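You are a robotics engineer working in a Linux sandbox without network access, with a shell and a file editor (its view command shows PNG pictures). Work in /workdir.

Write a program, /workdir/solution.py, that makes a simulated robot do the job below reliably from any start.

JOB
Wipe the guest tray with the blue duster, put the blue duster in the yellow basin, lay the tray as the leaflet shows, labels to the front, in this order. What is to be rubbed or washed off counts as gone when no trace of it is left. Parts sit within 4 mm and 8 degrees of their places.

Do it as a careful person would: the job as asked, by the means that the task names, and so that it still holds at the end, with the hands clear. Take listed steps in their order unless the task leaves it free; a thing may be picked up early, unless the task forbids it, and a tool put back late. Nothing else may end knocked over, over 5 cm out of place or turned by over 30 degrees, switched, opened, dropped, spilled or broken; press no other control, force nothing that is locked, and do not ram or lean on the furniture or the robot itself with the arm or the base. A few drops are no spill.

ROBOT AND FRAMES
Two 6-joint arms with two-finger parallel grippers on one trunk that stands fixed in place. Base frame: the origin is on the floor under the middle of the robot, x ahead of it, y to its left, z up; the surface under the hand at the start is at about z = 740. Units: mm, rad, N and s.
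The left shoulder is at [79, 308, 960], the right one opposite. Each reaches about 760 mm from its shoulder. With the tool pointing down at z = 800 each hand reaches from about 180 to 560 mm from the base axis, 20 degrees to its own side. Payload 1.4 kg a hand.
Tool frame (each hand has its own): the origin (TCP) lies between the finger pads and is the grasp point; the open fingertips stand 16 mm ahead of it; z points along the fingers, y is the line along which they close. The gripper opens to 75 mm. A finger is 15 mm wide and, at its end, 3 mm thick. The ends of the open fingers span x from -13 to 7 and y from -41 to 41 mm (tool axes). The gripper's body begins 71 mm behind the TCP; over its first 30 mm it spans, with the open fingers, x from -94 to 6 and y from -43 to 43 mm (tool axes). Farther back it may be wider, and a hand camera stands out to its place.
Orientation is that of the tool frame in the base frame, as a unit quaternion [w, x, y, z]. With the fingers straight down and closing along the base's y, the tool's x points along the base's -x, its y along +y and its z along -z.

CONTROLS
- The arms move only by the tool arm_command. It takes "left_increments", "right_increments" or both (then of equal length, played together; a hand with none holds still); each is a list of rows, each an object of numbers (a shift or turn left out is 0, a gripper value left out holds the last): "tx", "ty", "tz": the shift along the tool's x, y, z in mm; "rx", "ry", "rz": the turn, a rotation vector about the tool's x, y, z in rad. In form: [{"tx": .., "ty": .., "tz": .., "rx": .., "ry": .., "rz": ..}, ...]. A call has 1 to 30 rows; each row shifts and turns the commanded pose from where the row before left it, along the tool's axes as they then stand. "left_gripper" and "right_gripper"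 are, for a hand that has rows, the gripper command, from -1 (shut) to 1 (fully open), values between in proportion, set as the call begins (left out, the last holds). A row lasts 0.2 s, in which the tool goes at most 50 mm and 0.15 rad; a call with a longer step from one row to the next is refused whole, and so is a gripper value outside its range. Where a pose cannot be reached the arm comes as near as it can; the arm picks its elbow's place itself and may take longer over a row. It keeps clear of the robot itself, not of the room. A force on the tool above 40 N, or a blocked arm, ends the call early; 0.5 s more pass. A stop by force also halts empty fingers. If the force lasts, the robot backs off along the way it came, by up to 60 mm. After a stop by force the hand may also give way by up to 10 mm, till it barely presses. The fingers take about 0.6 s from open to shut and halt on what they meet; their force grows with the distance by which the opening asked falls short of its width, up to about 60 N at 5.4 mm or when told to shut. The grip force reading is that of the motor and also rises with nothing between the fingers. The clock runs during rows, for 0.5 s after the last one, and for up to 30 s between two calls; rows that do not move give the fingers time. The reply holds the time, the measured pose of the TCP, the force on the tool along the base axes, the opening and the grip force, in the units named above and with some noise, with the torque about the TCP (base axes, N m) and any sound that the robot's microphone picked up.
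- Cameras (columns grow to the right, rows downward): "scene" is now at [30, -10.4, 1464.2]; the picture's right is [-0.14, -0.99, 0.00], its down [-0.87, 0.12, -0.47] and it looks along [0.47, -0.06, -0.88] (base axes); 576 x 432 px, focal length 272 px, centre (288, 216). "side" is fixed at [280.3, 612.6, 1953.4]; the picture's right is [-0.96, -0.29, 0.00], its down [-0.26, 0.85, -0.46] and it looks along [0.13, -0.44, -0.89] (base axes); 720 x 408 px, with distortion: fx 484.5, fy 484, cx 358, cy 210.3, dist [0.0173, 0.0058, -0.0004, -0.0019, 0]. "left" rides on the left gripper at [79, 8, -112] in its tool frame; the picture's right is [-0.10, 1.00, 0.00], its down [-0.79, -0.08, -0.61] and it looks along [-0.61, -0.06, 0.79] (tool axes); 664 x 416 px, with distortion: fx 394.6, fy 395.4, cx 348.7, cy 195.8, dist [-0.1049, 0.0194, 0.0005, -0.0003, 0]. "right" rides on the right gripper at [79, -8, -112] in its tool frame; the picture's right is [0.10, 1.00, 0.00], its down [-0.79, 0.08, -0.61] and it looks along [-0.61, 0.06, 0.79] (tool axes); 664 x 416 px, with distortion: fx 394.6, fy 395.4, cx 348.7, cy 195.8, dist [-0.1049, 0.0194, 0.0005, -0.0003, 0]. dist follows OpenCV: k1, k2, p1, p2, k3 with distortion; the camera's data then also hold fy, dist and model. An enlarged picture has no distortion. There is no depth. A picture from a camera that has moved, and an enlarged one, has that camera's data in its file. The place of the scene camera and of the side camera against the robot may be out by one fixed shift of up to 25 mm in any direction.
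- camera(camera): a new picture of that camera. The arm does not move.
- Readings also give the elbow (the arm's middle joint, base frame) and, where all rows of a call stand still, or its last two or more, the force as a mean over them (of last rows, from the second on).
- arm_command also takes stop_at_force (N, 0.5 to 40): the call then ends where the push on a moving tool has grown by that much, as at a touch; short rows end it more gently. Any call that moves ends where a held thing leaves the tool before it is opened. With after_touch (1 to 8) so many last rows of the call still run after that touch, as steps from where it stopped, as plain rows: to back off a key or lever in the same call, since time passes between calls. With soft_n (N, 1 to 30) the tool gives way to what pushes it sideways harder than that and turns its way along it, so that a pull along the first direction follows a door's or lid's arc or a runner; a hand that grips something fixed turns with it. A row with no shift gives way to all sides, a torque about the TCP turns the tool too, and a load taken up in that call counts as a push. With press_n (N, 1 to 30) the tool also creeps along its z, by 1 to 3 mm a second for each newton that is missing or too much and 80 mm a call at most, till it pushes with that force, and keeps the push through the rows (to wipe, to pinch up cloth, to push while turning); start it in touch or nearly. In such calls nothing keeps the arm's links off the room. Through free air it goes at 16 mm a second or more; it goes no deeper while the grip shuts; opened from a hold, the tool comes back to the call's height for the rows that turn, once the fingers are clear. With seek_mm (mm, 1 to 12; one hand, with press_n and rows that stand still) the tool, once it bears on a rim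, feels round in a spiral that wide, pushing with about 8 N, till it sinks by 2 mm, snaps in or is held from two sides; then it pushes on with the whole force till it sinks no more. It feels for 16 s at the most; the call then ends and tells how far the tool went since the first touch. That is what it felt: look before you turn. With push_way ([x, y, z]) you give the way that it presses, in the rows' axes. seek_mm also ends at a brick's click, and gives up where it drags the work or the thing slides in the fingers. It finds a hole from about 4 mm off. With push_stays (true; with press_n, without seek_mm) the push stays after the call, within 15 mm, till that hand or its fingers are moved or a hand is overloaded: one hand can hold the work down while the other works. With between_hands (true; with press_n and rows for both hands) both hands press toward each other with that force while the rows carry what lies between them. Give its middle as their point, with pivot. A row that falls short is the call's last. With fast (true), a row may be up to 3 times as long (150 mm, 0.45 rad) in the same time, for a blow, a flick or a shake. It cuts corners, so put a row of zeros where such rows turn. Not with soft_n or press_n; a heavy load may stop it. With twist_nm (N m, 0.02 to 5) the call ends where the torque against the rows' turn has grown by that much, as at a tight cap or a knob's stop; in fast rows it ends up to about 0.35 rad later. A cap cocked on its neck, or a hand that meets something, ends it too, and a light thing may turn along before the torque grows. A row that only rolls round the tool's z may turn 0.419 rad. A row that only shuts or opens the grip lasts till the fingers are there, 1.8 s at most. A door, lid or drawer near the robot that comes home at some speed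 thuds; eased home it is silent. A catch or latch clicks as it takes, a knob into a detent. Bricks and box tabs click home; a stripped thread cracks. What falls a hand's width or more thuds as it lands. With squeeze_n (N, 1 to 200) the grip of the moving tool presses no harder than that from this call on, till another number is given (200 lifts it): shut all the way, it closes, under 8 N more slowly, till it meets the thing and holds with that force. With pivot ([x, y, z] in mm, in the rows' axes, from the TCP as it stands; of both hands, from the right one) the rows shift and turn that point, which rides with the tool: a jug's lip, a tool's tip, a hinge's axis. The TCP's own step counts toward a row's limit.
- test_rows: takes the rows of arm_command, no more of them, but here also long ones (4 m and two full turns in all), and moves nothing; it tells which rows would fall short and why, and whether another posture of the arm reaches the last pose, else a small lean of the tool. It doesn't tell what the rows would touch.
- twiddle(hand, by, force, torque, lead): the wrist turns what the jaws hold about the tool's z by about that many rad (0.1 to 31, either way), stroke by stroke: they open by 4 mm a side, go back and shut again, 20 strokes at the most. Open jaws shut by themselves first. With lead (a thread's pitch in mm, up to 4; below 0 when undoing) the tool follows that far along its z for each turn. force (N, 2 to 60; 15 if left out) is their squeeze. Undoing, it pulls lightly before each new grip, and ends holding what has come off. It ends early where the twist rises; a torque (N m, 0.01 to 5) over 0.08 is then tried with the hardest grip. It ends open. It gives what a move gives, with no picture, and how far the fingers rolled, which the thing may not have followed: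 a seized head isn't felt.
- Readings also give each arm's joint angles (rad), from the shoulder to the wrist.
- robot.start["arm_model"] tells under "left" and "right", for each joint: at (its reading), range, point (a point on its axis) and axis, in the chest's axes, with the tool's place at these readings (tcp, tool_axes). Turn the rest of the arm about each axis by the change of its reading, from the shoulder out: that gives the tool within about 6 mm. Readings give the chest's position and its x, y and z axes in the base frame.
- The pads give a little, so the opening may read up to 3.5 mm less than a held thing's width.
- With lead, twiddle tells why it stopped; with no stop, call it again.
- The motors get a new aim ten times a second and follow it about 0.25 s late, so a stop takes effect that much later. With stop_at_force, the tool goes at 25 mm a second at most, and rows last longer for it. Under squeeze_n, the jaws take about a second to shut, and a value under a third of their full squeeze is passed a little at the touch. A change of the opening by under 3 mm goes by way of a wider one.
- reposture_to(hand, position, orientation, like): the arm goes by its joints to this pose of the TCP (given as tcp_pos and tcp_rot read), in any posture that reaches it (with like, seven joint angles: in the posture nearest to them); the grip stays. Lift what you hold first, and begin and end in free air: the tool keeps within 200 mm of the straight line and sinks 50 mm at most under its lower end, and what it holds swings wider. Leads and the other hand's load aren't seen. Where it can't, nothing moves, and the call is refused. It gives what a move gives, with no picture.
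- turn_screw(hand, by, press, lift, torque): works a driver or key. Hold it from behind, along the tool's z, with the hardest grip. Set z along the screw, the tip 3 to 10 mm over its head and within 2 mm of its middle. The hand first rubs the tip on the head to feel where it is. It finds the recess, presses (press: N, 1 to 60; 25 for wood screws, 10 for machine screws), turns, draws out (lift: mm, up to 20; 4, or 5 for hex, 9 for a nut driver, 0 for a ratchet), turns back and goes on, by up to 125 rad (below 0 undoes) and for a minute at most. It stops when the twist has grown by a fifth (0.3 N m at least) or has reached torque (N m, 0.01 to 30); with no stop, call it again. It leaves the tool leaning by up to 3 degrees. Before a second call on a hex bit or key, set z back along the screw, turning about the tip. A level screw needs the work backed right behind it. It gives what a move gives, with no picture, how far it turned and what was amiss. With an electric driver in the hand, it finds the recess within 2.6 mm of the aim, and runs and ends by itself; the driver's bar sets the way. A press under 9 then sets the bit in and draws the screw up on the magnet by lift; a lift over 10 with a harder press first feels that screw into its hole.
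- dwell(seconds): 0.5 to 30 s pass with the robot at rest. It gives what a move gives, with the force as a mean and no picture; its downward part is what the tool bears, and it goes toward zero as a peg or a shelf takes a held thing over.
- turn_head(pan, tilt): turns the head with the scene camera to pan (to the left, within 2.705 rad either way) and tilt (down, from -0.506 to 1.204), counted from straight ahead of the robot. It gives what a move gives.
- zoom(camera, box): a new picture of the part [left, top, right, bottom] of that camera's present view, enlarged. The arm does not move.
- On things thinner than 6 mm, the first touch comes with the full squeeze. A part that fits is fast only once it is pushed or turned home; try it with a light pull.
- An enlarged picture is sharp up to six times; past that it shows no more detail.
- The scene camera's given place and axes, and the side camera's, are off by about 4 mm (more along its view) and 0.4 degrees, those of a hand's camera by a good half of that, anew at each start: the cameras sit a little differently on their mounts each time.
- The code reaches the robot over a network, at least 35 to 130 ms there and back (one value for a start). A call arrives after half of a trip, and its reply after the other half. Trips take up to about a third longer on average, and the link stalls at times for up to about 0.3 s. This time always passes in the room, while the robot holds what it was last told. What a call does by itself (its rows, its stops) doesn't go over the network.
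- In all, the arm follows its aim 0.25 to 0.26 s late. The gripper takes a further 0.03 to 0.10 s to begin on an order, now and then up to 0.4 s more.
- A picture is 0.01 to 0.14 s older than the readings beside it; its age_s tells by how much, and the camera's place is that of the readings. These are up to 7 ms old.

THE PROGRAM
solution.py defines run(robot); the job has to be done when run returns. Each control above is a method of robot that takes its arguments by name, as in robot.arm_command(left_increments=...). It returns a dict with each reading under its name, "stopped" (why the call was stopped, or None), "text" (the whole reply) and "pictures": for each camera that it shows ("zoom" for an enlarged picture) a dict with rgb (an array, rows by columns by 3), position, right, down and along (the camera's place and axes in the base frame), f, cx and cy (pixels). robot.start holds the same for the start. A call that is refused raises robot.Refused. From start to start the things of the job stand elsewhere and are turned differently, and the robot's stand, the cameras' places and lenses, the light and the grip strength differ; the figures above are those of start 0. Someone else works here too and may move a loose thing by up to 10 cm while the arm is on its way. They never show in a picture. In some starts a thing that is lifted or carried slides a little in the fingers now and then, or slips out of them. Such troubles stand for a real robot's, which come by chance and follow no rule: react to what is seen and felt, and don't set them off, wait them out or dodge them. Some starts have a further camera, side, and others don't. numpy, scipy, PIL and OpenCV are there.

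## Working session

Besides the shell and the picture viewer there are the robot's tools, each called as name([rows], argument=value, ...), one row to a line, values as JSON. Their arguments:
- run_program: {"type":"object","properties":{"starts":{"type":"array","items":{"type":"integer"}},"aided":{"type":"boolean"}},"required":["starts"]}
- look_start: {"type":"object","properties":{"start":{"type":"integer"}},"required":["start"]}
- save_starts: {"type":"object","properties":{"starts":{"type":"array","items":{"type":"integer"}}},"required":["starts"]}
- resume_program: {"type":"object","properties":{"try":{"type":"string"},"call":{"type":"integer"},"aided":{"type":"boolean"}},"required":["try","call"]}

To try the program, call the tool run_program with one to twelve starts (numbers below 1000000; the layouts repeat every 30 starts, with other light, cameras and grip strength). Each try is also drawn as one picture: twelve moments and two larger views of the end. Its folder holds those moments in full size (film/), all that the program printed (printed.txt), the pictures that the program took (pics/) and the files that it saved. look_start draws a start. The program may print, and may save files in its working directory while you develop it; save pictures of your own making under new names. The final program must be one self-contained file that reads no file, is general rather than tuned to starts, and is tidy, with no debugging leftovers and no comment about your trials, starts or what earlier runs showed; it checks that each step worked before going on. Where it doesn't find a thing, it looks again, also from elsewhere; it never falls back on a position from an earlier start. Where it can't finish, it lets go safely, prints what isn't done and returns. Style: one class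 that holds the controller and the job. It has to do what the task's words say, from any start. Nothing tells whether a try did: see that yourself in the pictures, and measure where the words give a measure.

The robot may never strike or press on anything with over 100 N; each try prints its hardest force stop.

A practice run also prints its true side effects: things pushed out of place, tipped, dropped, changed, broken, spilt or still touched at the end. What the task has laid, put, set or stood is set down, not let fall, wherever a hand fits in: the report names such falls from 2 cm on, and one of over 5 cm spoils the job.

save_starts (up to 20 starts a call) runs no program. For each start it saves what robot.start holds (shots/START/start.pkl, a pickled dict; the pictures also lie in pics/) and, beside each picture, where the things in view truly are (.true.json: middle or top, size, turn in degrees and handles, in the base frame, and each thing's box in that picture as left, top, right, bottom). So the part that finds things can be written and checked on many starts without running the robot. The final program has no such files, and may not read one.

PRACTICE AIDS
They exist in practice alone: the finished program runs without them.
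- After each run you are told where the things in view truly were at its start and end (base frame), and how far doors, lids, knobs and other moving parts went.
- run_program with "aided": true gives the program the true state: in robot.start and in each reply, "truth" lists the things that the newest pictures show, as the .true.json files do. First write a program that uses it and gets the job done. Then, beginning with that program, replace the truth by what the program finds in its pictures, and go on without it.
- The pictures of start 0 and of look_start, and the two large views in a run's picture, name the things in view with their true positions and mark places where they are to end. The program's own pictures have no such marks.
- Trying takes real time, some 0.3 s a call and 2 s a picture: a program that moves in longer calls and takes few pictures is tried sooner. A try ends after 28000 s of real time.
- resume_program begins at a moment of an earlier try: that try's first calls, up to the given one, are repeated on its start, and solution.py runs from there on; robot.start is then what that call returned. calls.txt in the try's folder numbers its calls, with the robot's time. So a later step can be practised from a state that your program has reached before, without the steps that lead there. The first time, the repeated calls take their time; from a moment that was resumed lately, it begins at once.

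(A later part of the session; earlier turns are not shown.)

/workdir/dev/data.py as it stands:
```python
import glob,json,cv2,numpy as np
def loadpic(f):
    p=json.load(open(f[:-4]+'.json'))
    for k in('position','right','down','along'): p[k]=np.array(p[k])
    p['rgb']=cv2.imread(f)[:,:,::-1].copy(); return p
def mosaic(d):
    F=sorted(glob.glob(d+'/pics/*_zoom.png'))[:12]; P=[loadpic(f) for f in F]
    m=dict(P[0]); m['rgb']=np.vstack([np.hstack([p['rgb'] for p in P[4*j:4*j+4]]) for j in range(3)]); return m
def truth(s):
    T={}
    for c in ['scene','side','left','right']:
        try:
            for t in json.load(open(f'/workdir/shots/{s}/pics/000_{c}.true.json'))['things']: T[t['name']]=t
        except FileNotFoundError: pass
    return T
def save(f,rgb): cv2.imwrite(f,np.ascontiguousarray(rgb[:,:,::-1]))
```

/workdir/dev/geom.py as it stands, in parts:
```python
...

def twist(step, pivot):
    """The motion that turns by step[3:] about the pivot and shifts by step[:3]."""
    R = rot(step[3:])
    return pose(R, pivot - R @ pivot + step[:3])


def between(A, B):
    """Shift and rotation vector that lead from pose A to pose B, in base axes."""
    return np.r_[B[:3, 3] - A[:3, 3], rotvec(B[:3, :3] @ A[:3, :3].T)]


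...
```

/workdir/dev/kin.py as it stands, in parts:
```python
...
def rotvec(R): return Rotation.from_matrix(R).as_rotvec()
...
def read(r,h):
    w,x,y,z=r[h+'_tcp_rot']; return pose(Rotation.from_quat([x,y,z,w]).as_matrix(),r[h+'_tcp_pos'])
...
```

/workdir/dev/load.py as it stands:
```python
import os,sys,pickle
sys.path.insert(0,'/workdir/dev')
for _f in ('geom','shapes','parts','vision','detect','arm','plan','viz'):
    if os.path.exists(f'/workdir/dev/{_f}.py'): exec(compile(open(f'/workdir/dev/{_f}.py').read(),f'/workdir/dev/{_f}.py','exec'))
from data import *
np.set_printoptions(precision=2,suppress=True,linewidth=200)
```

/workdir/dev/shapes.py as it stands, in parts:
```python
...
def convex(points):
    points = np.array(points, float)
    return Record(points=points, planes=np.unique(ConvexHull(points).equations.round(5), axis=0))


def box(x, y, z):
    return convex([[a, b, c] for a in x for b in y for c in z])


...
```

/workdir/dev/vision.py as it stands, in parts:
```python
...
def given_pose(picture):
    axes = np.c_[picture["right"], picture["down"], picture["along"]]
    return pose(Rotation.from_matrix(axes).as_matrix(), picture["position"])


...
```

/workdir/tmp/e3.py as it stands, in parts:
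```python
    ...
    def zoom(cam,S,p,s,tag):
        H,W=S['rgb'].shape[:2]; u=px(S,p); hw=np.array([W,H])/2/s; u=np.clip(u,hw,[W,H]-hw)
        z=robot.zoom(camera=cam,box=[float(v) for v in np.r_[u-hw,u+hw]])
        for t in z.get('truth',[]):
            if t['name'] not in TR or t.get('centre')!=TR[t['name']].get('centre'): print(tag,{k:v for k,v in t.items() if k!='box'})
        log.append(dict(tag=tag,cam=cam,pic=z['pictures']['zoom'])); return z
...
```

```bash
cd /workdir
python3 - <<'E'
import re
p='/workdir/dev/geom.py'; s=open(p).read()
a=s.index('def rx('); b=s.index('def twist(')
s=s[:a]+'''def about(axis, angle):
    """Rotations about one coordinate axis, for an angle or an array of angles."""
    K = np.cross(np.eye(3), np.eye(3)[axis])
    angle = np.asarray(angle, float)[..., None, None]
    return np.eye(3) + np.sin(angle) * K + (1 - np.cos(angle)) * (K @ K)


def rx(angle):
    return about(0, angle)


def ry(angle):
    return about(1, angle)


def rz(angle):
    return about(2, angle)


def pose(R=np.eye(3), p=(0, 0, 0)):
    T = np.zeros(np.broadcast_shapes(np.shape(R)[:-2], np.shape(p)[:-1]) + (4, 4))
    T[..., :3, :3], T[..., :3, 3], T[..., 3, 3] = R, p, 1
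    return T


def flat(x, y, z, yaw=0.0):
    return pose(rz(yaw), (x, y, z))


def inv(T):
    R = np.swapaxes(T[..., :3, :3], -1, -2)
    return pose(R, -(R @ T[..., :3, 3:])[..., 0])


def apply(T, points):
    """The points moved by a pose, or by each pose of an array."""
    points = np.asarray(points, float)
    origin = T[..., :3, 3] if T.ndim == 2 or points.ndim == 1 else T[..., None, :3, 3]
    return points @ np.swapaxes(T[..., :3, :3], -1, -2) + origin


def shifted(T, shift):
    return pose(T[..., :3, :3], T[..., :3, 3] + shift)


'''+s[b:]
open(p,'w').write(s)
E
cat > dev/arm.py <<'E'


# ---------------------------------------------------------------- the arms
# Joints, from the shoulder out: swing, lift, elbow, wrist pitch, wrist roll, spin.

SIDES = {"left": 1.0, "right": -1.0}
JOINT_AXES = (2, 1, 1, 1, 0, 2)
LINKS = np.array([[20, 0, 0], [0, 0, 264], [-60, 0, 245], [0, 0, 74], [0, 0, 0], [44, 0, 166.3]])
JOINT_LOW = np.array([-2.55, -1.53, 0.26, -1.536, -1.53, -2.059])
JOINT_HIGH = np.array([2.55, 2.05, 3.05, 1.536, 1.53, 2.059])
FRICTION = np.array([4.5, 15.5, 6.5, 7.5, 9.3, 6.3]) / 1000
SAG = np.array([0.0, -1.3, -2.6, 0.0, 0.0, 0.0]) / 1000
SCATTER = np.array([1.8, 3.5, 4.5, 3.5, 2.2, 2.6]) / 1000
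BACKLASH = np.array([3.0, 0.0, 0.0, 0.0, 2.0, 1.0]) / 1000
FULL_OPENING = 75.0


def chain(side, q):
    """Points on the joints' axes, the axes and the tool's pose, for one or many sets of angles."""
    R, p = np.eye(3), np.array([60, 300 * side, 960]) + np.zeros(q.shape[:-1] + (3,))
    points, axes = [], []
    for k, (axis, link) in enumerate(zip(JOINT_AXES, LINKS)):
        R = R @ about(axis, q[..., k])
        points.append(p)
        axes.append(R[..., axis])
        p = p + R @ link
    return np.stack(points, -2), np.stack(axes, -2), pose(R, p)


def tool_pose(side, q):
    return chain(side, q)[2]


def joint_rates(side, q, point):
    """How a point that rides on the tool shifts and turns with each joint."""
    points, axes, _ = chain(side, q)
    return np.c_[np.cross(axes, point - points), axes].T


def solve_joints(side, T):
    """Joint angles for one or many tool poses; not a number where the arm is too short."""
    wrist = T[..., :3, 3] - T[..., :3, :3] @ LINKS[5] - [60, 300 * side, 960]
    swing = np.arctan2(wrist[..., 1], wrist[..., 0])
    M = rz(-swing) @ T[..., :3, :3]
    pitch = np.arctan2(M[..., 0, 2], M[..., 2, 2]) % (2 * np.pi)
    out = np.hypot(wrist[..., 0], wrist[..., 1]) - LINKS[0, 0] - LINKS[3, 2] * np.sin(pitch)
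    up = wrist[..., 2] - LINKS[3, 2] * np.cos(pitch)
    upper, fore = np.linalg.norm(LINKS[1:3], axis=1)
    cosine = (out ** 2 + up ** 2 - upper ** 2 - fore ** 2) / (2 * upper * fore)
    bend = np.arccos(np.where(np.abs(cosine) < 1, cosine, np.nan))
    lift = np.arctan2(out, up) - np.arctan2(fore * np.sin(bend), upper + fore * cosine)
    elbow = bend + np.arctan2(-LINKS[2, 0], LINKS[2, 2])
    return np.stack([swing, lift, elbow, pitch - lift - elbow, -np.arcsin(M[..., 1, 2].clip(-1, 1)),
                     np.arctan2(M[..., 1, 0], M[..., 1, 1])], -1)


def joint_room(q):
    """How far the angles stay from the nearest limit, the stretched elbow counting as nearer."""
    room = np.minimum(q - JOINT_LOW - [0, 0, 0.25, 0, 0, 0], JOINT_HIGH - q).min(-1)
    return np.nan_to_num(room, nan=-1.0)


def read_joints(reply, name):
    """The joint angles of a reply, refined by the tool's place, which is given more finely."""
    side, raw = SIDES[name], reply[name + "_joint angles"]
    q = np.array([-side * raw[0], raw[1], raw[3], raw[4], side * (np.pi / 2 - raw[5]), -side * raw[6]])
    place = tool_pose(side, q)[:3, 3]
    rates = joint_rates(side, q, place)[:3]
    return q + rates.T @ np.linalg.solve(rates @ rates.T + 300 ** 2 * np.eye(3),
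                                         reply[name + "_tcp_pos"] - place)


def row_between(A, B):
    step = inv(A) @ B
    return np.r_[step[:3, 3], rotvec(step[:3, :3])]


def joint_line(start, end, count):
    return start + (end - start) * np.linspace(0, 1, count + 1)[1:, None]


def tool_line(A, B, step):
    """Poses that lead straight from A to B, about a step apart."""
    move = between(A, B)
    count = int(max(np.linalg.norm(move[:3]) / step, np.linalg.norm(move[3:]) / 0.12)) + 1
    return np.array([twist(move * k / count, A[:3, 3]) @ A for k in range(1, count + 1)])


def finger_section(z):
    """Back edge and thickness of a finger at this height along the tool."""
    levels = (-70, -50, -40, -30, -15, 0, 16)
    return (np.interp(z, levels, (-97, -86, -62, -50, -35, -22, -6)),
            np.interp(z, levels, (28, 28, 25, 18, 10, 6, 3)))


def hand_spheres():
    """Spheres that fill the hand: x, y, z, radius, and which way each moves as the fingers open."""
    rows = []
    for z in (14.5, 9, 3, -4, -12, -21, -31, -42, -56):
        back, thickness = finger_section(z)
        radius = thickness / 2
        count = int((7 - back - thickness) / max(thickness, 6)) + 2
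        for x in np.linspace(back + radius, 7 - radius, count):
            rows += [[x, side * radius, z, radius, side] for side in (-1, 1)]
    rows += [[x, y, -84, 15, 0] for x in np.linspace(-84, -6, 5) for y in (-30, -10, 10, 30)]
    rows += [[-44, 0, z, radius, 0] for z, radius in ((-115, 36), (-145, 38), (-172, 45))]
    rows += [[x, 0, -113, 11, 0] for x in (10, 30, 50)] + [[80, y, -114, 20, 0] for y in (-8, 8)]
    return np.array(rows)


HAND_SPHERES = hand_spheres()


def hand_points(opening):
    """Middles of the hand's spheres in the tool frame, for one or many openings."""
    sideways = np.asarray(opening, float)[..., None] / 2 * HAND_SPHERES[:, 4]
    return HAND_SPHERES[:, :3] + sideways[..., None] * [0, 1, 0]


def hand_shape(opening):
    """The hand as something that hides things from a camera."""
    def section(z, side):
        back, thickness = finger_section(z)
        return [[x, side * (opening / 2 + y), z] for x in (7, back) for y in (0, thickness)]

    fingers = [convex(section(low, side) + section(high, side))
               for side in (-1, 1) for low, high in ((16, -15), (-15, -40), (-40, -70))]
    return Record(halo=3.0, screens=fingers + [box((-97, 8), (-45, 45), (-100, -68)),
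                                               box((-84, -4), (-40, 40), (-215, -100))])


def arm_shape(side, q):
    """The links of an arm and its camera as something that hides things from the head."""
    points, _, T = chain(side, q)
    cube = box((-1, 1), (-1, 1), (-1, 1)).points
    links = [(points[1], points[2], 42), (points[2], points[3], 45), (points[3], points[4], 42),
             (apply(T, [0, 0, -113]), apply(T, [80, 0, -113]), 22)]
    return Record(halo=12.0, screens=[convex(np.r_[a + r * cube, b + r * cube]) for a, b, r in links])
E
cat > dev/ctl.py <<'E'


class GuestTray:
    """Controls the two arms and the cameras, and does the job with them."""

    def __init__(self, robot):
        self.robot = robot
        self.arms = [self.make_arm(name) for name in SIDES]

    def make_arm(self, name):
        start = self.robot.start
        q = read_joints(start, name)
        return Record(name=name, side=SIDES[name], q=q, aim=q.copy(), command=tool_pose(SIDES[name], q))
E
cat > tmp/e6.py <<'E'
import pickle
def run(robot):
    r=robot.start
    Q={h:read_joints(r,h) for h in SIDES}; G={h:np.array([1.75*SIDES[h],-0.2,1.9,1.4,0,0]) for h in SIDES}
    inc={}
    for h in SIDES:
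        P=tool_pose(SIDES[h],np.vstack([Q[h],joint_line(Q[h],G[h],28)]))
        inc[h+'_increments']=[dict(zip(('tx','ty','tz','rx','ry','rz'),map(float,row_between(a,b)))) for a,b in zip(P,P[1:])]
    pan=r['head pan, tilt'][0]
    r=robot.arm_command(**inc); print(pan,r['stopped'])
    r=robot.turn_head(pan=0.1+0.4*pan,tilt=1.05); base=robot.camera(camera='scene')['pictures']['scene']
    T=[[robot.zoom(camera='scene',box=[144*i,108*j,144*i+144,108*j+108])['pictures']['zoom'] for i in range(4)] for j in range(3)]
    m=dict(T[0][0]); rgb=np.vstack([np.hstack([p['rgb'] for p in row]) for row in T]); del m['rgb']
    cv2.imwrite('mosaic.png',rgb[:,:,::-1]); pickle.dump(dict(mosaic=m,base=base,r={k:v for k,v in r.items() if k!='pictures'}),open('mosaic.pkl','wb'))
E
cat dev/geom.py dev/shapes.py dev/arm.py tmp/e6.py > solution.py; cat > tmp/t.py <<'E'
from load import *
import kin
for s in range(30):
    r=pickle.load(open(f'../shots/{s}/start.pkl','rb'))
    for h in SIDES:
        q=read_joints(r,h); T=tool_pose(SIDES[h],q); P=tool_pose(SIDES[h],np.vstack([q,joint_line(q,np.array([1.75*SIDES[h],-0.2,1.9,1.4,0,0]),28)])); R=np.array([row_between(a,b) for a,b in zip(P,P[1:])])
        M=inv(T)@given_pose(r['pictures'][h])
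        if s<4: print(between(T,kin.read(r,h))*[1,1,1,1e3,1e3,1e3],np.abs(solve_joints(SIDES[h],T)-q).max()<1e-9,M[:3,3],rotvec(M[:3,:3])*1000)
        assert np.linalg.norm(R[:,:3],axis=1).max()<49 and np.linalg.norm(R[:,3:],axis=1).max()<.149,(s,h)
E
./py ../tmp/t.py
```

```text
[-0.15 -0.01 -0.1  -0.97 -0.66  0.84] True [  78.79    8.02 -113.49] [-495.12 -546.04 1601.04]
[ 0.11  0.05 -0.13  1.28 -0.56 -0.01] True [  79.01   -8.2  -112.07] [-533.65 -482.04 1415.76]
[ 0.03 -0.15  0.09 -0.24  0.16  1.25] True [  78.91    7.17 -113.89] [-495.58 -547.9  1602.16]
[ 0.1   0.06  0.03 -1.27 -0.   -0.27] True [  79.48   -8.4  -112.11] [-533.18 -485.4  1415.62]
[-0.05  0.02  0.21 -1.13  0.34  1.01] True [  79.49    7.13 -113.89] [-496.16 -549.81 1600.11]
[ 0.06  0.15  0.11  0.73 -1.69  1.61] True [  80.04   -8.44 -111.94] [-534.46 -485.76 1414.17]
[-0.08 -0.07 -0.04 -0.8   0.58  1.04] True [  79.5     8.23 -113.48] [-495.89 -546.85 1601.77]
[-0.09 -0.08 -0.08  0.15  0.92 -0.7 ] True [  79.18   -7.53 -112.09] [-533.36 -482.14 1417.04]
```

run_program(starts=[0,1,2,3,4,5,6,7,8,9,10,11])

```text
start 0: the program ran to its end; ended at 8 s after 15 calls; force stops 0; side effects: none; picture: runs/012_start0/film.png
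truly, at the start (base frame, mm): blue duster middle [355.0, -320.0, 750.0]; guest tray middle [428.0, -56.0, 750.0], turned -180.0 degrees; basin top [355.0, -320.0, 744.0], turned -88.0 degrees; teak bottle stand middle [271.0, 322.0, 752.0], turned -88.0 degrees; shampoo miniature middle [295.0, 184.0, 787.0], turned 125.0 degrees; conditioner miniature middle [465.0, 425.0, 787.0], turned 161.0 degrees; shower gel miniature middle [454.0, 223.0, 787.0], turned 105.0 degrees; body lotion miniature middle [421.0, 143.0, 787.0], turned 15.0 degrees; teak carton rack middle [528.0, 350.0, 755.0], turned -91.0 degrees; dental kit carton middle [351.0, 398.0, 790.0], turned 139.0 degrees; vanity kit carton middle [539.0, 211.0, 777.0], turned -93.0 degrees; shower cap carton middle [630.0, 130.0, 777.0], turned 21.0 degrees; grey soap dish middle [684.0, 379.0, 749.0], turned -90.0 degrees; wrapped guest soap middle [617.0, 208.0, 751.0], turned 1.0 degrees; teak coaster middle [570.0, -347.0, 748.0], turned 87.0 degrees; tooth glass middle [568.0, -249.0, 783.0], turned 92.0 degrees
truly, at the end (base frame, mm): blue duster middle [355.0, -320.0, 750.0]; guest tray middle [428.0, -56.0, 750.0], turned -180.0 degrees; basin top [355.0, -320.0, 744.0], turned -88.0 degrees; teak bottle stand middle [271.0, 322.0, 752.0], turned -88.0 degrees; shampoo miniature middle [295.0, 184.0, 787.0], turned 125.0 degrees; conditioner miniature middle [465.0, 425.0, 787.0], turned 161.0 degrees; shower gel miniature middle [454.0, 223.0, 787.0], turned 105.0 degrees; body lotion miniature middle [421.0, 143.0, 787.0], turned 15.0 degrees; teak carton rack middle [528.0, 350.0, 755.0], turned -91.0 degrees; dental kit carton middle [351.0, 398.0, 790.0], turned 139.0 degrees;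 vanity kit carton middle [539.0, 211.0, 777.0], turned -93.0 degrees; shower cap carton middle [630.0, 130.0, 777.0], turned 21.0 degrees; grey soap dish middle [684.0, 379.0, 749.0], turned -90.0 degrees; wrapped guest soap middle [617.0, 208.0, 751.0], turned 1.0 degrees; teak coaster middle [570.0, -347.0, 748.0], turned 87.0 degrees; tooth glass middle [568.0, -249.0, 783.0], turned 92.0 degrees
-0.136 None

start 1: the program ran to its end; ended at 8 s after 15 calls; force stops 0; side effects: none; picture: runs/012_start1/film.png
truly, at the start (base frame, mm): blue duster middle [346.0, -211.0, 750.0]; guest tray middle [386.0, 133.0, 750.0], turned -88.0 degrees; basin top [346.0, -211.0, 744.0], turned -85.0 degrees; teak bottle stand middle [299.0, 577.0, 752.0], turned 85.0 degrees; shampoo miniature middle [693.0, 410.0, 787.0], turned 79.0 degrees; conditioner miniature middle [394.0, 352.0, 787.0], turned 74.0 degrees; shower gel miniature middle [301.0, 411.0, 787.0], turned -9.0 degrees; body lotion miniature middle [412.0, 628.0, 787.0], turned -126.0 degrees; teak carton rack middle [518.0, 478.0, 755.0], turned -87.0 degrees; dental kit carton middle [618.0, 264.0, 790.0], turned -164.0 degrees; vanity kit carton middle [453.0, 510.0, 777.0], turned 146.0 degrees; shower cap carton middle [244.0, 420.0, 777.0], turned 85.0 degrees; grey soap dish middle [614.0, 523.0, 749.0], turned -38.0 degrees; wrapped guest soap middle [515.0, 626.0, 751.0], turned -126.0 degrees; teak coaster middle [529.0, -129.0, 748.0], turned 25.0 degrees; tooth glass middle [442.0, -365.0, 783.0], turned -84.0 degrees
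truly, at the end (base frame, mm): blue duster middle [346.0, -211.0, 750.0]; guest tray middle [386.0, 133.0, 750.0], turned -88.0 degrees; basin top [346.0, -211.0, 744.0], turned -85.0 degrees; teak bottle stand middle [299.0, 577.0, 752.0], turned 85.0 degrees; shampoo miniature middle [693.0, 410.0, 787.0], turned 79.0 degrees; conditioner miniature middle [394.0, 352.0, 787.0], turned 74.0 degrees; shower gel miniature middle [301.0, 411.0, 787.0], turned -9.0 degrees; body lotion miniature middle [412.0, 628.0, 787.0], turned -126.0 degrees; teak carton rack middle [518.0, 478.0, 755.0], turned -87.0 degrees; dental kit carton middle [618.0, 264.0, 790.0], turned -164.0 degrees; vanity kit carton middle [453.0, 510.0, 777.0], turned 146.0 degrees; shower cap carton middle [244.0, 420.0, 777.0], turned 85.0 degrees; grey soap dish middle [614.0, 523.0, 749.0], turned -38.0 degrees; wrapped guest soap middle [515.0, 626.0, 751.0], turned -126.0 degrees; teak coaster middle [529.0, -129.0, 748.0], turned 25.0 degrees; tooth glass middle [442.0, -365.0, 783.0], turned -84.0 degrees
0.262 None

start 2: the program ran to its end; ended at 8 s after 15 calls; force stops 0; side effects: none; picture: runs/012_start2/film.png
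truly, at the start (base frame, mm): blue duster middle [304.0, -242.0, 750.0]; guest tray middle [321.0, 75.0, 750.0], turned 91.0 degrees; basin top [303.0, -243.0, 744.0], turned -92.0 degrees; teak bottle stand middle [295.0, 436.0, 752.0], turned 105.0 degrees; shampoo miniature middle [458.0, 586.0, 787.0], turned 72.0 degrees; conditioner miniature middle [491.0, 406.0, 787.0], turned 124.0 degrees; shower gel miniature middle [544.0, 26.0, 787.0], turned -101.0 degrees; body lotion miniature middle [220.0, 574.0, 787.0], turned 105.0 degrees; teak carton rack middle [660.0, 449.0, 755.0], turned 114.0 degrees; dental kit carton middle [554.0, 498.0, 790.0], turned -106.0 degrees; vanity kit carton middle [483.0, 311.0, 777.0], turned 135.0 degrees; shower cap carton middle [564.0, 360.0, 777.0], turned 107.0 degrees; grey soap dish middle [431.0, 492.0, 749.0], turned 180.0 degrees; wrapped guest soap middle [518.0, 115.0, 751.0], turned -45.0 degrees; teak coaster middle [650.0, -244.0, 748.0], turned -103.0 degrees; tooth glass middle [425.0, -401.0, 783.0], turned -60.0 degrees
truly, at the end (base frame, mm): blue duster middle [304.0, -242.0, 750.0]; guest tray middle [321.0, 75.0, 750.0], turned 91.0 degrees; basin top [303.0, -243.0, 744.0], turned -92.0 degrees; teak bottle stand middle [295.0, 436.0, 752.0], turned 105.0 degrees; shampoo miniature middle [458.0, 586.0, 787.0], turned 72.0 degrees; conditioner miniature middle [491.0, 406.0, 787.0], turned 124.0 degrees; shower gel miniature middle [544.0, 26.0, 787.0], turned -101.0 degrees; body lotion miniature middle [220.0, 574.0, 787.0], turned 105.0 degrees; teak carton rack middle [660.0, 449.0, 755.0], turned 114.0 degrees; dental kit carton middle [554.0, 498.0, 790.0], turned -106.0 degrees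; vanity kit carton middle [483.0, 311.0, 777.0], turned 135.0 degrees; shower cap carton middle [564.0, 360.0, 777.0], turned 107.0 degrees; grey soap dish middle [431.0, 492.0, 749.0], turned 180.0 degrees; wrapped guest soap middle [518.0, 115.0, 751.0], turned -45.0 degrees; teak coaster middle [650.0, -244.0, 748.0], turned -103.0 degrees; tooth glass middle [425.0, -401.0, 783.0], turned -60.0 degrees
0.237 None

start 3: the program ran to its end; ended at 8 s after 15 calls; force stops 0; side effects: none; picture: runs/012_start3/film.png
truly, at the start (base frame, mm): blue duster middle [365.0, -349.0, 750.0]; guest tray middle [416.0, 19.0, 750.0], turned -87.0 degrees; basin top [365.0, -349.0, 744.0], turned -88.0 degrees; teak bottle stand middle [263.0, 324.0, 752.0], turned 81.0 degrees; shampoo miniature middle [587.0, 522.0, 787.0], turned -40.0 degrees; conditioner miniature middle [785.0, 308.0, 787.0], turned 16.0 degrees; shower gel miniature middle [485.0, 303.0, 787.0], turned -78.0 degrees; body lotion miniature middle [285.0, 512.0, 787.0], turned 29.0 degrees; teak carton rack middle [602.0, 308.0, 755.0], turned -88.0 degrees; dental kit carton middle [378.0, 352.0, 790.0], turned -67.0 degrees; vanity kit carton middle [383.0, 253.0, 777.0], turned -69.0 degrees; shower cap carton middle [403.0, 495.0, 777.0], turned -30.0 degrees; grey soap dish middle [783.0, 232.0, 749.0], turned 10.0 degrees; wrapped guest soap middle [606.0, 64.0, 751.0], turned -163.0 degrees; teak coaster middle [511.0, -227.0, 748.0], turned -87.0 degrees; tooth glass middle [609.0, -143.0, 783.0], turned -131.0 degrees
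truly, at the end (base frame, mm): blue duster middle [365.0, -349.0, 750.0]; guest tray middle [416.0, 19.0, 750.0], turned -87.0 degrees; basin top [365.0, -349.0, 744.0], turned -88.0 degrees; teak bottle stand middle [263.0, 324.0, 752.0], turned 81.0 degrees; shampoo miniature middle [587.0, 522.0, 787.0], turned -40.0 degrees; conditioner miniature middle [785.0, 308.0, 787.0], turned 16.0 degrees; shower gel miniature middle [485.0, 303.0, 787.0], turned -78.0 degrees; body lotion miniature middle [285.0, 512.0, 787.0], turned 29.0 degrees; teak carton rack middle [602.0, 308.0, 755.0], turned -88.0 degrees; dental kit carton middle [378.0, 352.0, 790.0], turned -67.0 degrees; vanity kit carton middle [383.0, 253.0, 777.0], turned -69.0 degrees; shower cap carton middle [403.0, 495.0, 777.0], turned -30.0 degrees; grey soap dish middle [783.0, 232.0, 749.0], turned 10.0 degrees; wrapped guest soap middle [606.0, 64.0, 751.0], turned -163.0 degrees; teak coaster middle [511.0, -227.0, 748.0], turned -87.0 degrees; tooth glass middle [609.0, -143.0, 783.0], turned -131.0 degrees
0.106 None

start 4: the program ran to its end; ended at 8 s after 15 calls; force stops 0; side effects: none; picture: runs/012_start4/film.png
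truly, at the start (base frame, mm): blue duster middle [345.0, -261.0, 750.0]; guest tray middle [401.0, 60.0, 750.0], turned -93.0 degrees; basin top [345.0, -262.0, 744.0], turned -90.0 degrees; teak bottle stand middle [295.0, 389.0, 752.0], turned -88.0 degrees; shampoo miniature middle [497.0, 553.0, 787.0], turned -133.0 degrees; conditioner miniature middle [380.0, 421.0, 787.0], turned -28.0 degrees; shower gel miniature middle [617.0, 225.0, 787.0], turned -67.0 degrees; body lotion miniature middle [367.0, 292.0, 787.0], turned 65.0 degrees; teak carton rack middle [525.0, 375.0, 755.0], turned -92.0 degrees; dental kit carton middle [598.0, 423.0, 790.0], turned 111.0 degrees; vanity kit carton middle [409.0, 355.0, 777.0], turned 1.0 degrees; shower cap carton middle [458.0, 294.0, 777.0], turned 111.0 degrees; grey soap dish middle [607.0, 537.0, 749.0], turned 28.0 degrees; wrapped guest soap middle [664.0, 338.0, 751.0], turned -88.0 degrees; teak coaster middle [680.0, -310.0, 748.0], turned 55.0 degrees; tooth glass middle [579.0, -204.0, 783.0], turned -93.0 degrees
truly, at the end (base frame, mm): blue duster middle [345.0, -261.0, 750.0]; guest tray middle [401.0, 60.0, 750.0], turned -93.0 degrees; basin top [345.0, -262.0, 744.0], turned -90.0 degrees; teak bottle stand middle [295.0, 389.0, 752.0], turned -88.0 degrees; shampoo miniature middle [497.0, 553.0, 787.0], turned -133.0 degrees; conditioner miniature middle [380.0, 421.0, 787.0], turned -28.0 degrees; shower gel miniature middle [617.0, 225.0, 787.0], turned -67.0 degrees; body lotion miniature middle [367.0, 292.0, 787.0], turned 65.0 degrees; teak carton rack middle [525.0, 375.0, 755.0], turned -92.0 degrees; dental kit carton middle [598.0, 423.0, 790.0], turned 111.0 degrees; vanity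 kit carton middle [409.0, 355.0, 777.0], turned 1.0 degrees; shower cap carton middle [458.0, 294.0, 777.0], turned 111.0 degrees; grey soap dish middle [607.0, 537.0, 749.0], turned 28.0 degrees; wrapped guest soap middle [664.0, 338.0, 751.0], turned -88.0 degrees; teak coaster middle [680.0, -310.0, 748.0], turned 55.0 degrees; tooth glass middle [579.0, -204.0, 783.0], turned -93.0 degrees
0.016 None

start 5: the program ran to its end; ended at 8 s after 15 calls; force stops 0; side effects: none; picture: runs/012_start5/film.png
truly, at the start (base frame, mm): blue duster middle [396.0, -284.0, 750.0]; guest tray middle [424.0, -25.0, 750.0], turned -1.0 degrees; basin top [396.0, -284.0, 744.0], turned -98.0 degrees; teak bottle stand middle [290.0, 247.0, 752.0], turned -88.0 degrees; shampoo miniature middle [601.0, 504.0, 787.0], turned 13.0 degrees; conditioner miniature middle [384.0, 467.0, 787.0], turned 83.0 degrees; shower gel miniature middle [325.0, 443.0, 787.0], turned 9.0 degrees; body lotion miniature middle [302.0, 546.0, 787.0], turned 158.0 degrees; teak carton rack middle [519.0, 306.0, 755.0], turned 88.0 degrees; dental kit carton middle [501.0, 507.0, 790.0], turned 51.0 degrees; vanity kit carton middle [373.0, 269.0, 777.0], turned -111.0 degrees; shower cap carton middle [391.0, 331.0, 777.0], turned -28.0 degrees; grey soap dish middle [696.0, 388.0, 749.0], turned 41.0 degrees; wrapped guest soap middle [616.0, 205.0, 751.0], turned 78.0 degrees; teak coaster middle [554.0, -234.0, 748.0], turned -98.0 degrees; tooth glass middle [731.0, -228.0, 783.0], turned -175.0 degrees
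truly, at the end (base frame, mm): blue duster middle [396.0, -284.0, 750.0]; guest tray middle [424.0, -25.0, 750.0], turned -1.0 degrees; basin top [396.0, -284.0, 744.0], turned -98.0 degrees; teak bottle stand middle [290.0, 247.0, 752.0], turned -88.0 degrees; shampoo miniature middle [601.0, 504.0, 787.0], turned 13.0 degrees; conditioner miniature middle [384.0, 467.0, 787.0], turned 83.0 degrees; shower gel miniature middle [325.0, 443.0, 787.0], turned 9.0 degrees; body lotion miniature middle [302.0, 546.0, 787.0], turned 158.0 degrees; teak carton rack middle [519.0, 306.0, 755.0], turned 88.0 degrees; dental kit carton middle [501.0, 507.0, 790.0], turned 51.0 degrees; vanity kit carton middle [373.0, 269.0, 777.0], turned -111.0 degrees; shower cap carton middle [391.0, 331.0, 777.0], turned -28.0 degrees; grey soap dish middle [696.0, 388.0, 749.0], turned 41.0 degrees; wrapped guest soap middle [616.0, 205.0, 751.0], turned 78.0 degrees; teak coaster middle [554.0, -234.0, 748.0], turned -98.0 degrees; tooth glass middle [731.0, -228.0, 783.0], turned -175.0 degrees
0.106 None

start 6: the program ran to its end; ended at 8 s after 15 calls; force stops 0; side effects: none; picture: runs/012_start6/film.png
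truly, at the start (base frame, mm): blue duster middle [317.0, -443.0, 750.0]; guest tray middle [337.0, -119.0, 750.0], turned -91.0 degrees; basin top [317.0, -443.0, 744.0], turned -84.0 degrees; teak bottle stand middle [241.0, 222.0, 752.0], turned -96.0 degrees; shampoo miniature middle [321.0, 258.0, 787.0], turned -80.0 degrees; conditioner miniature middle [602.0, 210.0, 787.0], turned 170.0 degrees; shower gel miniature middle [439.0, 111.0, 787.0], turned 108.0 degrees; body lotion miniature middle [380.0, 285.0, 787.0], turned 168.0 degrees; teak carton rack middle [521.0, 232.0, 755.0], turned -94.0 degrees; dental kit carton middle [399.0, 197.0, 790.0], turned 147.0 degrees; vanity kit carton middle [610.0, 380.0, 777.0], turned 105.0 degrees; shower cap carton middle [329.0, 373.0, 777.0], turned -73.0 degrees; grey soap dish middle [672.0, 240.0, 749.0], turned 88.0 degrees; wrapped guest soap middle [550.0, 2.0, 751.0], turned 114.0 degrees; teak coaster middle [540.0, -151.0, 748.0], turned -114.0 degrees; tooth glass middle [483.0, -430.0, 783.0], turned -174.0 degrees
truly, at the end (base frame, mm): blue duster middle [317.0, -443.0, 750.0]; guest tray middle [337.0, -119.0, 750.0], turned -91.0 degrees; basin top [317.0, -443.0, 744.0], turned -84.0 degrees; teak bottle stand middle [241.0, 222.0, 752.0], turned -96.0 degrees; shampoo miniature middle [321.0, 258.0, 787.0], turned -80.0 degrees; conditioner miniature middle [602.0, 210.0, 787.0], turned 170.0 degrees; shower gel miniature middle [439.0, 111.0, 787.0], turned 108.0 degrees; body lotion miniature middle [380.0, 285.0, 787.0], turned 168.0 degrees; teak carton rack middle [521.0, 232.0, 755.0], turned -94.0 degrees; dental kit carton middle [399.0, 197.0, 790.0], turned 147.0 degrees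; vanity kit carton middle [610.0, 380.0, 777.0], turned 105.0 degrees; shower cap carton middle [329.0, 373.0, 777.0], turned -73.0 degrees; grey soap dish middle [672.0, 240.0, 749.0], turned 88.0 degrees; wrapped guest soap middle [550.0, 2.0, 751.0], turned 114.0 degrees; teak coaster middle [540.0, -151.0, 748.0], turned -114.0 degrees; tooth glass middle [483.0, -430.0, 783.0], turned -174.0 degrees
-0.227 None

start 7: the program ran to its end; ended at 9 s after 15 calls; force stops 0; side effects: none; picture: runs/012_start7/film.png
truly, at the start (base frame, mm): blue duster middle [362.0, -384.0, 750.0]; guest tray middle [396.0, -52.0, 750.0], turned -91.0 degrees; basin top [362.0, -384.0, 744.0], turned -94.0 degrees; teak bottle stand middle [260.0, 249.0, 752.0], turned -96.0 degrees; shampoo miniature middle [438.0, 446.0, 787.0], turned -66.0 degrees; conditioner miniature middle [444.0, 208.0, 787.0], turned 90.0 degrees; shower gel miniature middle [381.0, 208.0, 787.0], turned -159.0 degrees; body lotion miniature middle [281.0, 416.0, 787.0], turned -53.0 degrees; teak carton rack middle [518.0, 290.0, 755.0], turned -99.0 degrees; dental kit carton middle [427.0, 295.0, 790.0], turned 57.0 degrees; vanity kit carton middle [562.0, -75.0, 777.0], turned 67.0 degrees; shower cap carton middle [362.0, 297.0, 777.0], turned 149.0 degrees; grey soap dish middle [632.0, 347.0, 749.0], turned -135.0 degrees; wrapped guest soap middle [610.0, 148.0, 751.0], turned -44.0 degrees; teak coaster middle [507.0, -318.0, 748.0], turned -85.0 degrees; tooth glass middle [600.0, -300.0, 783.0], turned 167.0 degrees
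truly, at the end (base frame, mm): blue duster middle [362.0, -384.0, 750.0]; guest tray middle [396.0, -52.0, 750.0], turned -91.0 degrees; basin top [362.0, -384.0, 744.0], turned -94.0 degrees; teak bottle stand middle [260.0, 249.0, 752.0], turned -96.0 degrees; shampoo miniature middle [438.0, 446.0, 787.0], turned -66.0 degrees; conditioner miniature middle [444.0, 208.0, 787.0], turned 90.0 degrees; shower gel miniature middle [381.0, 208.0, 787.0], turned -159.0 degrees; body lotion miniature middle [281.0, 416.0, 787.0], turned -53.0 degrees; teak carton rack middle [518.0, 290.0, 755.0], turned -99.0 degrees; dental kit carton middle [427.0, 295.0, 790.0], turned 57.0 degrees; vanity kit carton middle [562.0, -75.0, 777.0], turned 67.0 degrees; shower cap carton middle [362.0, 297.0, 777.0], turned 149.0 degrees; grey soap dish middle [632.0, 347.0, 749.0], turned -135.0 degrees; wrapped guest soap middle [610.0, 148.0, 751.0], turned -44.0 degrees; teak coaster middle [507.0, -318.0, 748.0], turned -85.0 degrees; tooth glass middle [600.0, -300.0, 783.0], turned 167.0 degrees
0.014 None

start 8: the program ran to its end; ended at 9 s after 15 calls; force stops 0; side effects: none; picture: runs/012_start8/film.png
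truly, at the start (base frame, mm): blue duster middle [338.0, -271.0, 750.0]; guest tray middle [371.0, 76.0, 750.0], turned -89.0 degrees; basin top [337.0, -271.0, 744.0], turned -85.0 degrees; teak bottle stand middle [344.0, 394.0, 752.0], turned -88.0 degrees; shampoo miniature middle [435.0, 339.0, 787.0], turned -86.0 degrees; conditioner miniature middle [419.0, 492.0, 787.0], turned -75.0 degrees; shower gel miniature middle [618.0, 387.0, 787.0], turned 109.0 degrees; body lotion miniature middle [581.0, 272.0, 787.0], turned 26.0 degrees; teak carton rack middle [508.0, 377.0, 755.0], turned -87.0 degrees; dental kit carton middle [371.0, 552.0, 790.0], turned 142.0 degrees; vanity kit carton middle [453.0, 557.0, 777.0], turned -102.0 degrees; shower cap carton middle [680.0, 429.0, 777.0], turned -78.0 degrees; grey soap dish middle [601.0, 551.0, 749.0], turned -108.0 degrees; wrapped guest soap middle [637.0, 162.0, 751.0], turned -71.0 degrees; teak coaster middle [526.0, -189.0, 748.0], turned -13.0 degrees; tooth glass middle [644.0, -183.0, 783.0], turned -118.0 degrees
truly, at the end (base frame, mm): blue duster middle [338.0, -271.0, 750.0]; guest tray middle [371.0, 76.0, 750.0], turned -89.0 degrees; basin top [337.0, -271.0, 744.0], turned -85.0 degrees; teak bottle stand middle [344.0, 394.0, 752.0], turned -88.0 degrees; shampoo miniature middle [435.0, 339.0, 787.0], turned -86.0 degrees; conditioner miniature middle [419.0, 492.0, 787.0], turned -75.0 degrees; shower gel miniature middle [618.0, 387.0, 787.0], turned 109.0 degrees; body lotion miniature middle [581.0, 272.0, 787.0], turned 26.0 degrees; teak carton rack middle [508.0, 377.0, 755.0], turned -87.0 degrees; dental kit carton middle [371.0, 552.0, 790.0], turned 142.0 degrees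; vanity kit carton middle [453.0, 557.0, 777.0], turned -102.0 degrees; shower cap carton middle [680.0, 429.0, 777.0], turned -78.0 degrees; grey soap dish middle [601.0, 551.0, 749.0], turned -108.0 degrees; wrapped guest soap middle [637.0, 162.0, 751.0], turned -71.0 degrees; teak coaster middle [526.0, -189.0, 748.0], turned -13.0 degrees; tooth glass middle [644.0, -183.0, 783.0], turned -118.0 degrees
0.161 None

start 9: the program ran to its end; ended at 8 s after 15 calls; force stops 0; side effects: none; picture: runs/012_start9/film.png
truly, at the start (base frame, mm): blue duster middle [297.0, -347.0, 750.0]; guest tray middle [327.0, -4.0, 750.0], turned -88.0 degrees; basin top [297.0, -347.0, 744.0], turned -87.0 degrees; teak bottle stand middle [243.0, 292.0, 752.0], turned -86.0 degrees; shampoo miniature middle [289.0, 560.0, 787.0], turned 168.0 degrees; conditioner miniature middle [456.0, 463.0, 787.0], turned 14.0 degrees; shower gel miniature middle [316.0, 369.0, 787.0], turned 179.0 degrees; body lotion miniature middle [384.0, 246.0, 787.0], turned -171.0 degrees; teak carton rack middle [457.0, 297.0, 755.0], turned 90.0 degrees; dental kit carton middle [654.0, 407.0, 790.0], turned 52.0 degrees; vanity kit carton middle [538.0, 386.0, 777.0], turned 74.0 degrees; shower cap carton middle [371.0, 427.0, 777.0], turned -174.0 degrees; grey soap dish middle [655.0, 307.0, 749.0], turned -138.0 degrees; wrapped guest soap middle [540.0, 222.0, 751.0], turned 129.0 degrees; teak coaster middle [558.0, 23.0, 748.0], turned 104.0 degrees; tooth glass middle [555.0, -125.0, 783.0], turned 73.0 degrees
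truly, at the end (base frame, mm): blue duster middle [297.0, -347.0, 750.0]; guest tray middle [327.0, -4.0, 750.0], turned -88.0 degrees; basin top [297.0, -347.0, 744.0], turned -87.0 degrees; teak bottle stand middle [243.0, 292.0, 752.0], turned -86.0 degrees; shampoo miniature middle [289.0, 560.0, 787.0], turned 168.0 degrees; conditioner miniature middle [456.0, 463.0, 787.0], turned 14.0 degrees; shower gel miniature middle [316.0, 369.0, 787.0], turned 179.0 degrees; body lotion miniature middle [384.0, 246.0, 787.0], turned -171.0 degrees; teak carton rack middle [457.0, 297.0, 755.0], turned 90.0 degrees; dental kit carton middle [654.0, 407.0, 790.0], turned 52.0 degrees; vanity kit carton middle [538.0, 386.0, 777.0], turned 74.0 degrees; shower cap carton middle [371.0, 427.0, 777.0], turned -174.0 degrees; grey soap dish middle [655.0, 307.0, 749.0], turned -138.0 degrees; wrapped guest soap middle [540.0, 222.0, 751.0], turned 129.0 degrees; teak coaster middle [558.0, 23.0, 748.0], turned 104.0 degrees; tooth glass middle [555.0, -125.0, 783.0], turned 73.0 degrees
0.155 None

start 10: the program ran to its end; ended at 8 s after 15 calls; force stops 0; side effects: none; picture: runs/012_start10/film.png
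truly, at the start (base frame, mm): blue duster middle [333.0, -245.0, 750.0]; guest tray middle [410.0, 50.0, 750.0], turned -90.0 degrees; basin top [333.0, -245.0, 744.0], turned -88.0 degrees; teak bottle stand middle [303.0, 357.0, 752.0], turned -92.0 degrees; shampoo miniature middle [411.0, 582.0, 787.0], turned 135.0 degrees; conditioner miniature middle [373.0, 420.0, 787.0], turned 71.0 degrees; shower gel miniature middle [373.0, 482.0, 787.0], turned 151.0 degrees; body lotion miniature middle [242.0, 189.0, 787.0], turned -100.0 degrees; teak carton rack middle [475.0, 383.0, 755.0], turned -103.0 degrees; dental kit carton middle [582.0, 156.0, 790.0], turned 158.0 degrees; vanity kit carton middle [592.0, 534.0, 777.0], turned -50.0 degrees; shower cap carton middle [385.0, 305.0, 777.0], turned -63.0 degrees; grey soap dish middle [607.0, 394.0, 749.0], turned -5.0 degrees; wrapped guest soap middle [563.0, 287.0, 751.0], turned -117.0 degrees; teak coaster middle [516.0, -194.0, 748.0], turned -92.0 degrees; tooth glass middle [768.0, -332.0, 783.0], turned -14.0 degrees
truly, at the end (base frame, mm): blue duster middle [333.0, -245.0, 750.0]; guest tray middle [410.0, 50.0, 750.0], turned -90.0 degrees; basin top [333.0, -245.0, 744.0], turned -88.0 degrees; teak bottle stand middle [303.0, 357.0, 752.0], turned -92.0 degrees; shampoo miniature middle [411.0, 582.0, 787.0], turned 135.0 degrees; conditioner miniature middle [373.0, 420.0, 787.0], turned 71.0 degrees; shower gel miniature middle [373.0, 482.0, 787.0], turned 151.0 degrees; body lotion miniature middle [242.0, 189.0, 787.0], turned -100.0 degrees; teak carton rack middle [475.0, 383.0, 755.0], turned -103.0 degrees; dental kit carton middle [582.0, 156.0, 790.0], turned 158.0 degrees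; vanity kit carton middle [592.0, 534.0, 777.0], turned -50.0 degrees; shower cap carton middle [385.0, 305.0, 777.0], turned -63.0 degrees; grey soap dish middle [607.0, 394.0, 749.0], turned -5.0 degrees; wrapped guest soap middle [563.0, 287.0, 751.0], turned -117.0 degrees; teak coaster middle [516.0, -194.0, 748.0], turned -92.0 degrees; tooth glass middle [768.0, -332.0, 783.0], turned -14.0 degrees
0.105 None

start 11: the program ran to its end; ended at 9 s after 15 calls; force stops 0; side effects: none; picture: runs/012_start11/film.png
truly, at the start (base frame, mm): blue duster middle [297.0, -327.0, 750.0]; guest tray middle [329.0, -19.0, 750.0], turned -90.0 degrees; basin top [297.0, -328.0, 744.0], turned -88.0 degrees; teak bottle stand middle [271.0, 295.0, 752.0], turned 83.0 degrees; shampoo miniature middle [470.0, 277.0, 787.0], turned 121.0 degrees; conditioner miniature middle [465.0, 201.0, 787.0], turned 65.0 degrees; shower gel miniature middle [394.0, 220.0, 787.0], turned -95.0 degrees; body lotion miniature middle [565.0, 289.0, 787.0], turned -13.0 degrees; teak carton rack middle [290.0, 510.0, 755.0], turned 169.0 degrees; dental kit carton middle [441.0, 391.0, 790.0], turned -95.0 degrees; vanity kit carton middle [510.0, 88.0, 777.0], turned 174.0 degrees; shower cap carton middle [407.0, 314.0, 777.0], turned 72.0 degrees; grey soap dish middle [747.0, 279.0, 749.0], turned -112.0 degrees; wrapped guest soap middle [365.0, 403.0, 751.0], turned 96.0 degrees; teak coaster middle [440.0, -266.0, 748.0], turned -93.0 degrees; tooth glass middle [530.0, 21.0, 783.0], turned -112.0 degrees
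truly, at the end (base frame, mm): blue duster middle [297.0, -327.0, 750.0]; guest tray middle [329.0, -19.0, 750.0], turned -90.0 degrees; basin top [297.0, -328.0, 744.0], turned -88.0 degrees; teak bottle stand middle [271.0, 295.0, 752.0], turned 83.0 degrees; shampoo miniature middle [470.0, 277.0, 787.0], turned 121.0 degrees; conditioner miniature middle [465.0, 201.0, 787.0], turned 65.0 degrees; shower gel miniature middle [394.0, 220.0, 787.0], turned -95.0 degrees; body lotion miniature middle [565.0, 289.0, 787.0], turned -13.0 degrees; teak carton rack middle [290.0, 510.0, 755.0], turned 169.0 degrees; dental kit carton middle [441.0, 391.0, 790.0], turned -95.0 degrees; vanity kit carton middle [510.0, 88.0, 777.0], turned 174.0 degrees; shower cap carton middle [407.0, 314.0, 777.0], turned 72.0 degrees; grey soap dish middle [747.0, 279.0, 749.0], turned -112.0 degrees; wrapped guest soap middle [365.0, 403.0, 751.0], turned 96.0 degrees; teak coaster middle [440.0, -266.0, 748.0], turned -93.0 degrees; tooth glass middle [530.0, 21.0, 783.0], turned -112.0 degrees
0.157 None
```

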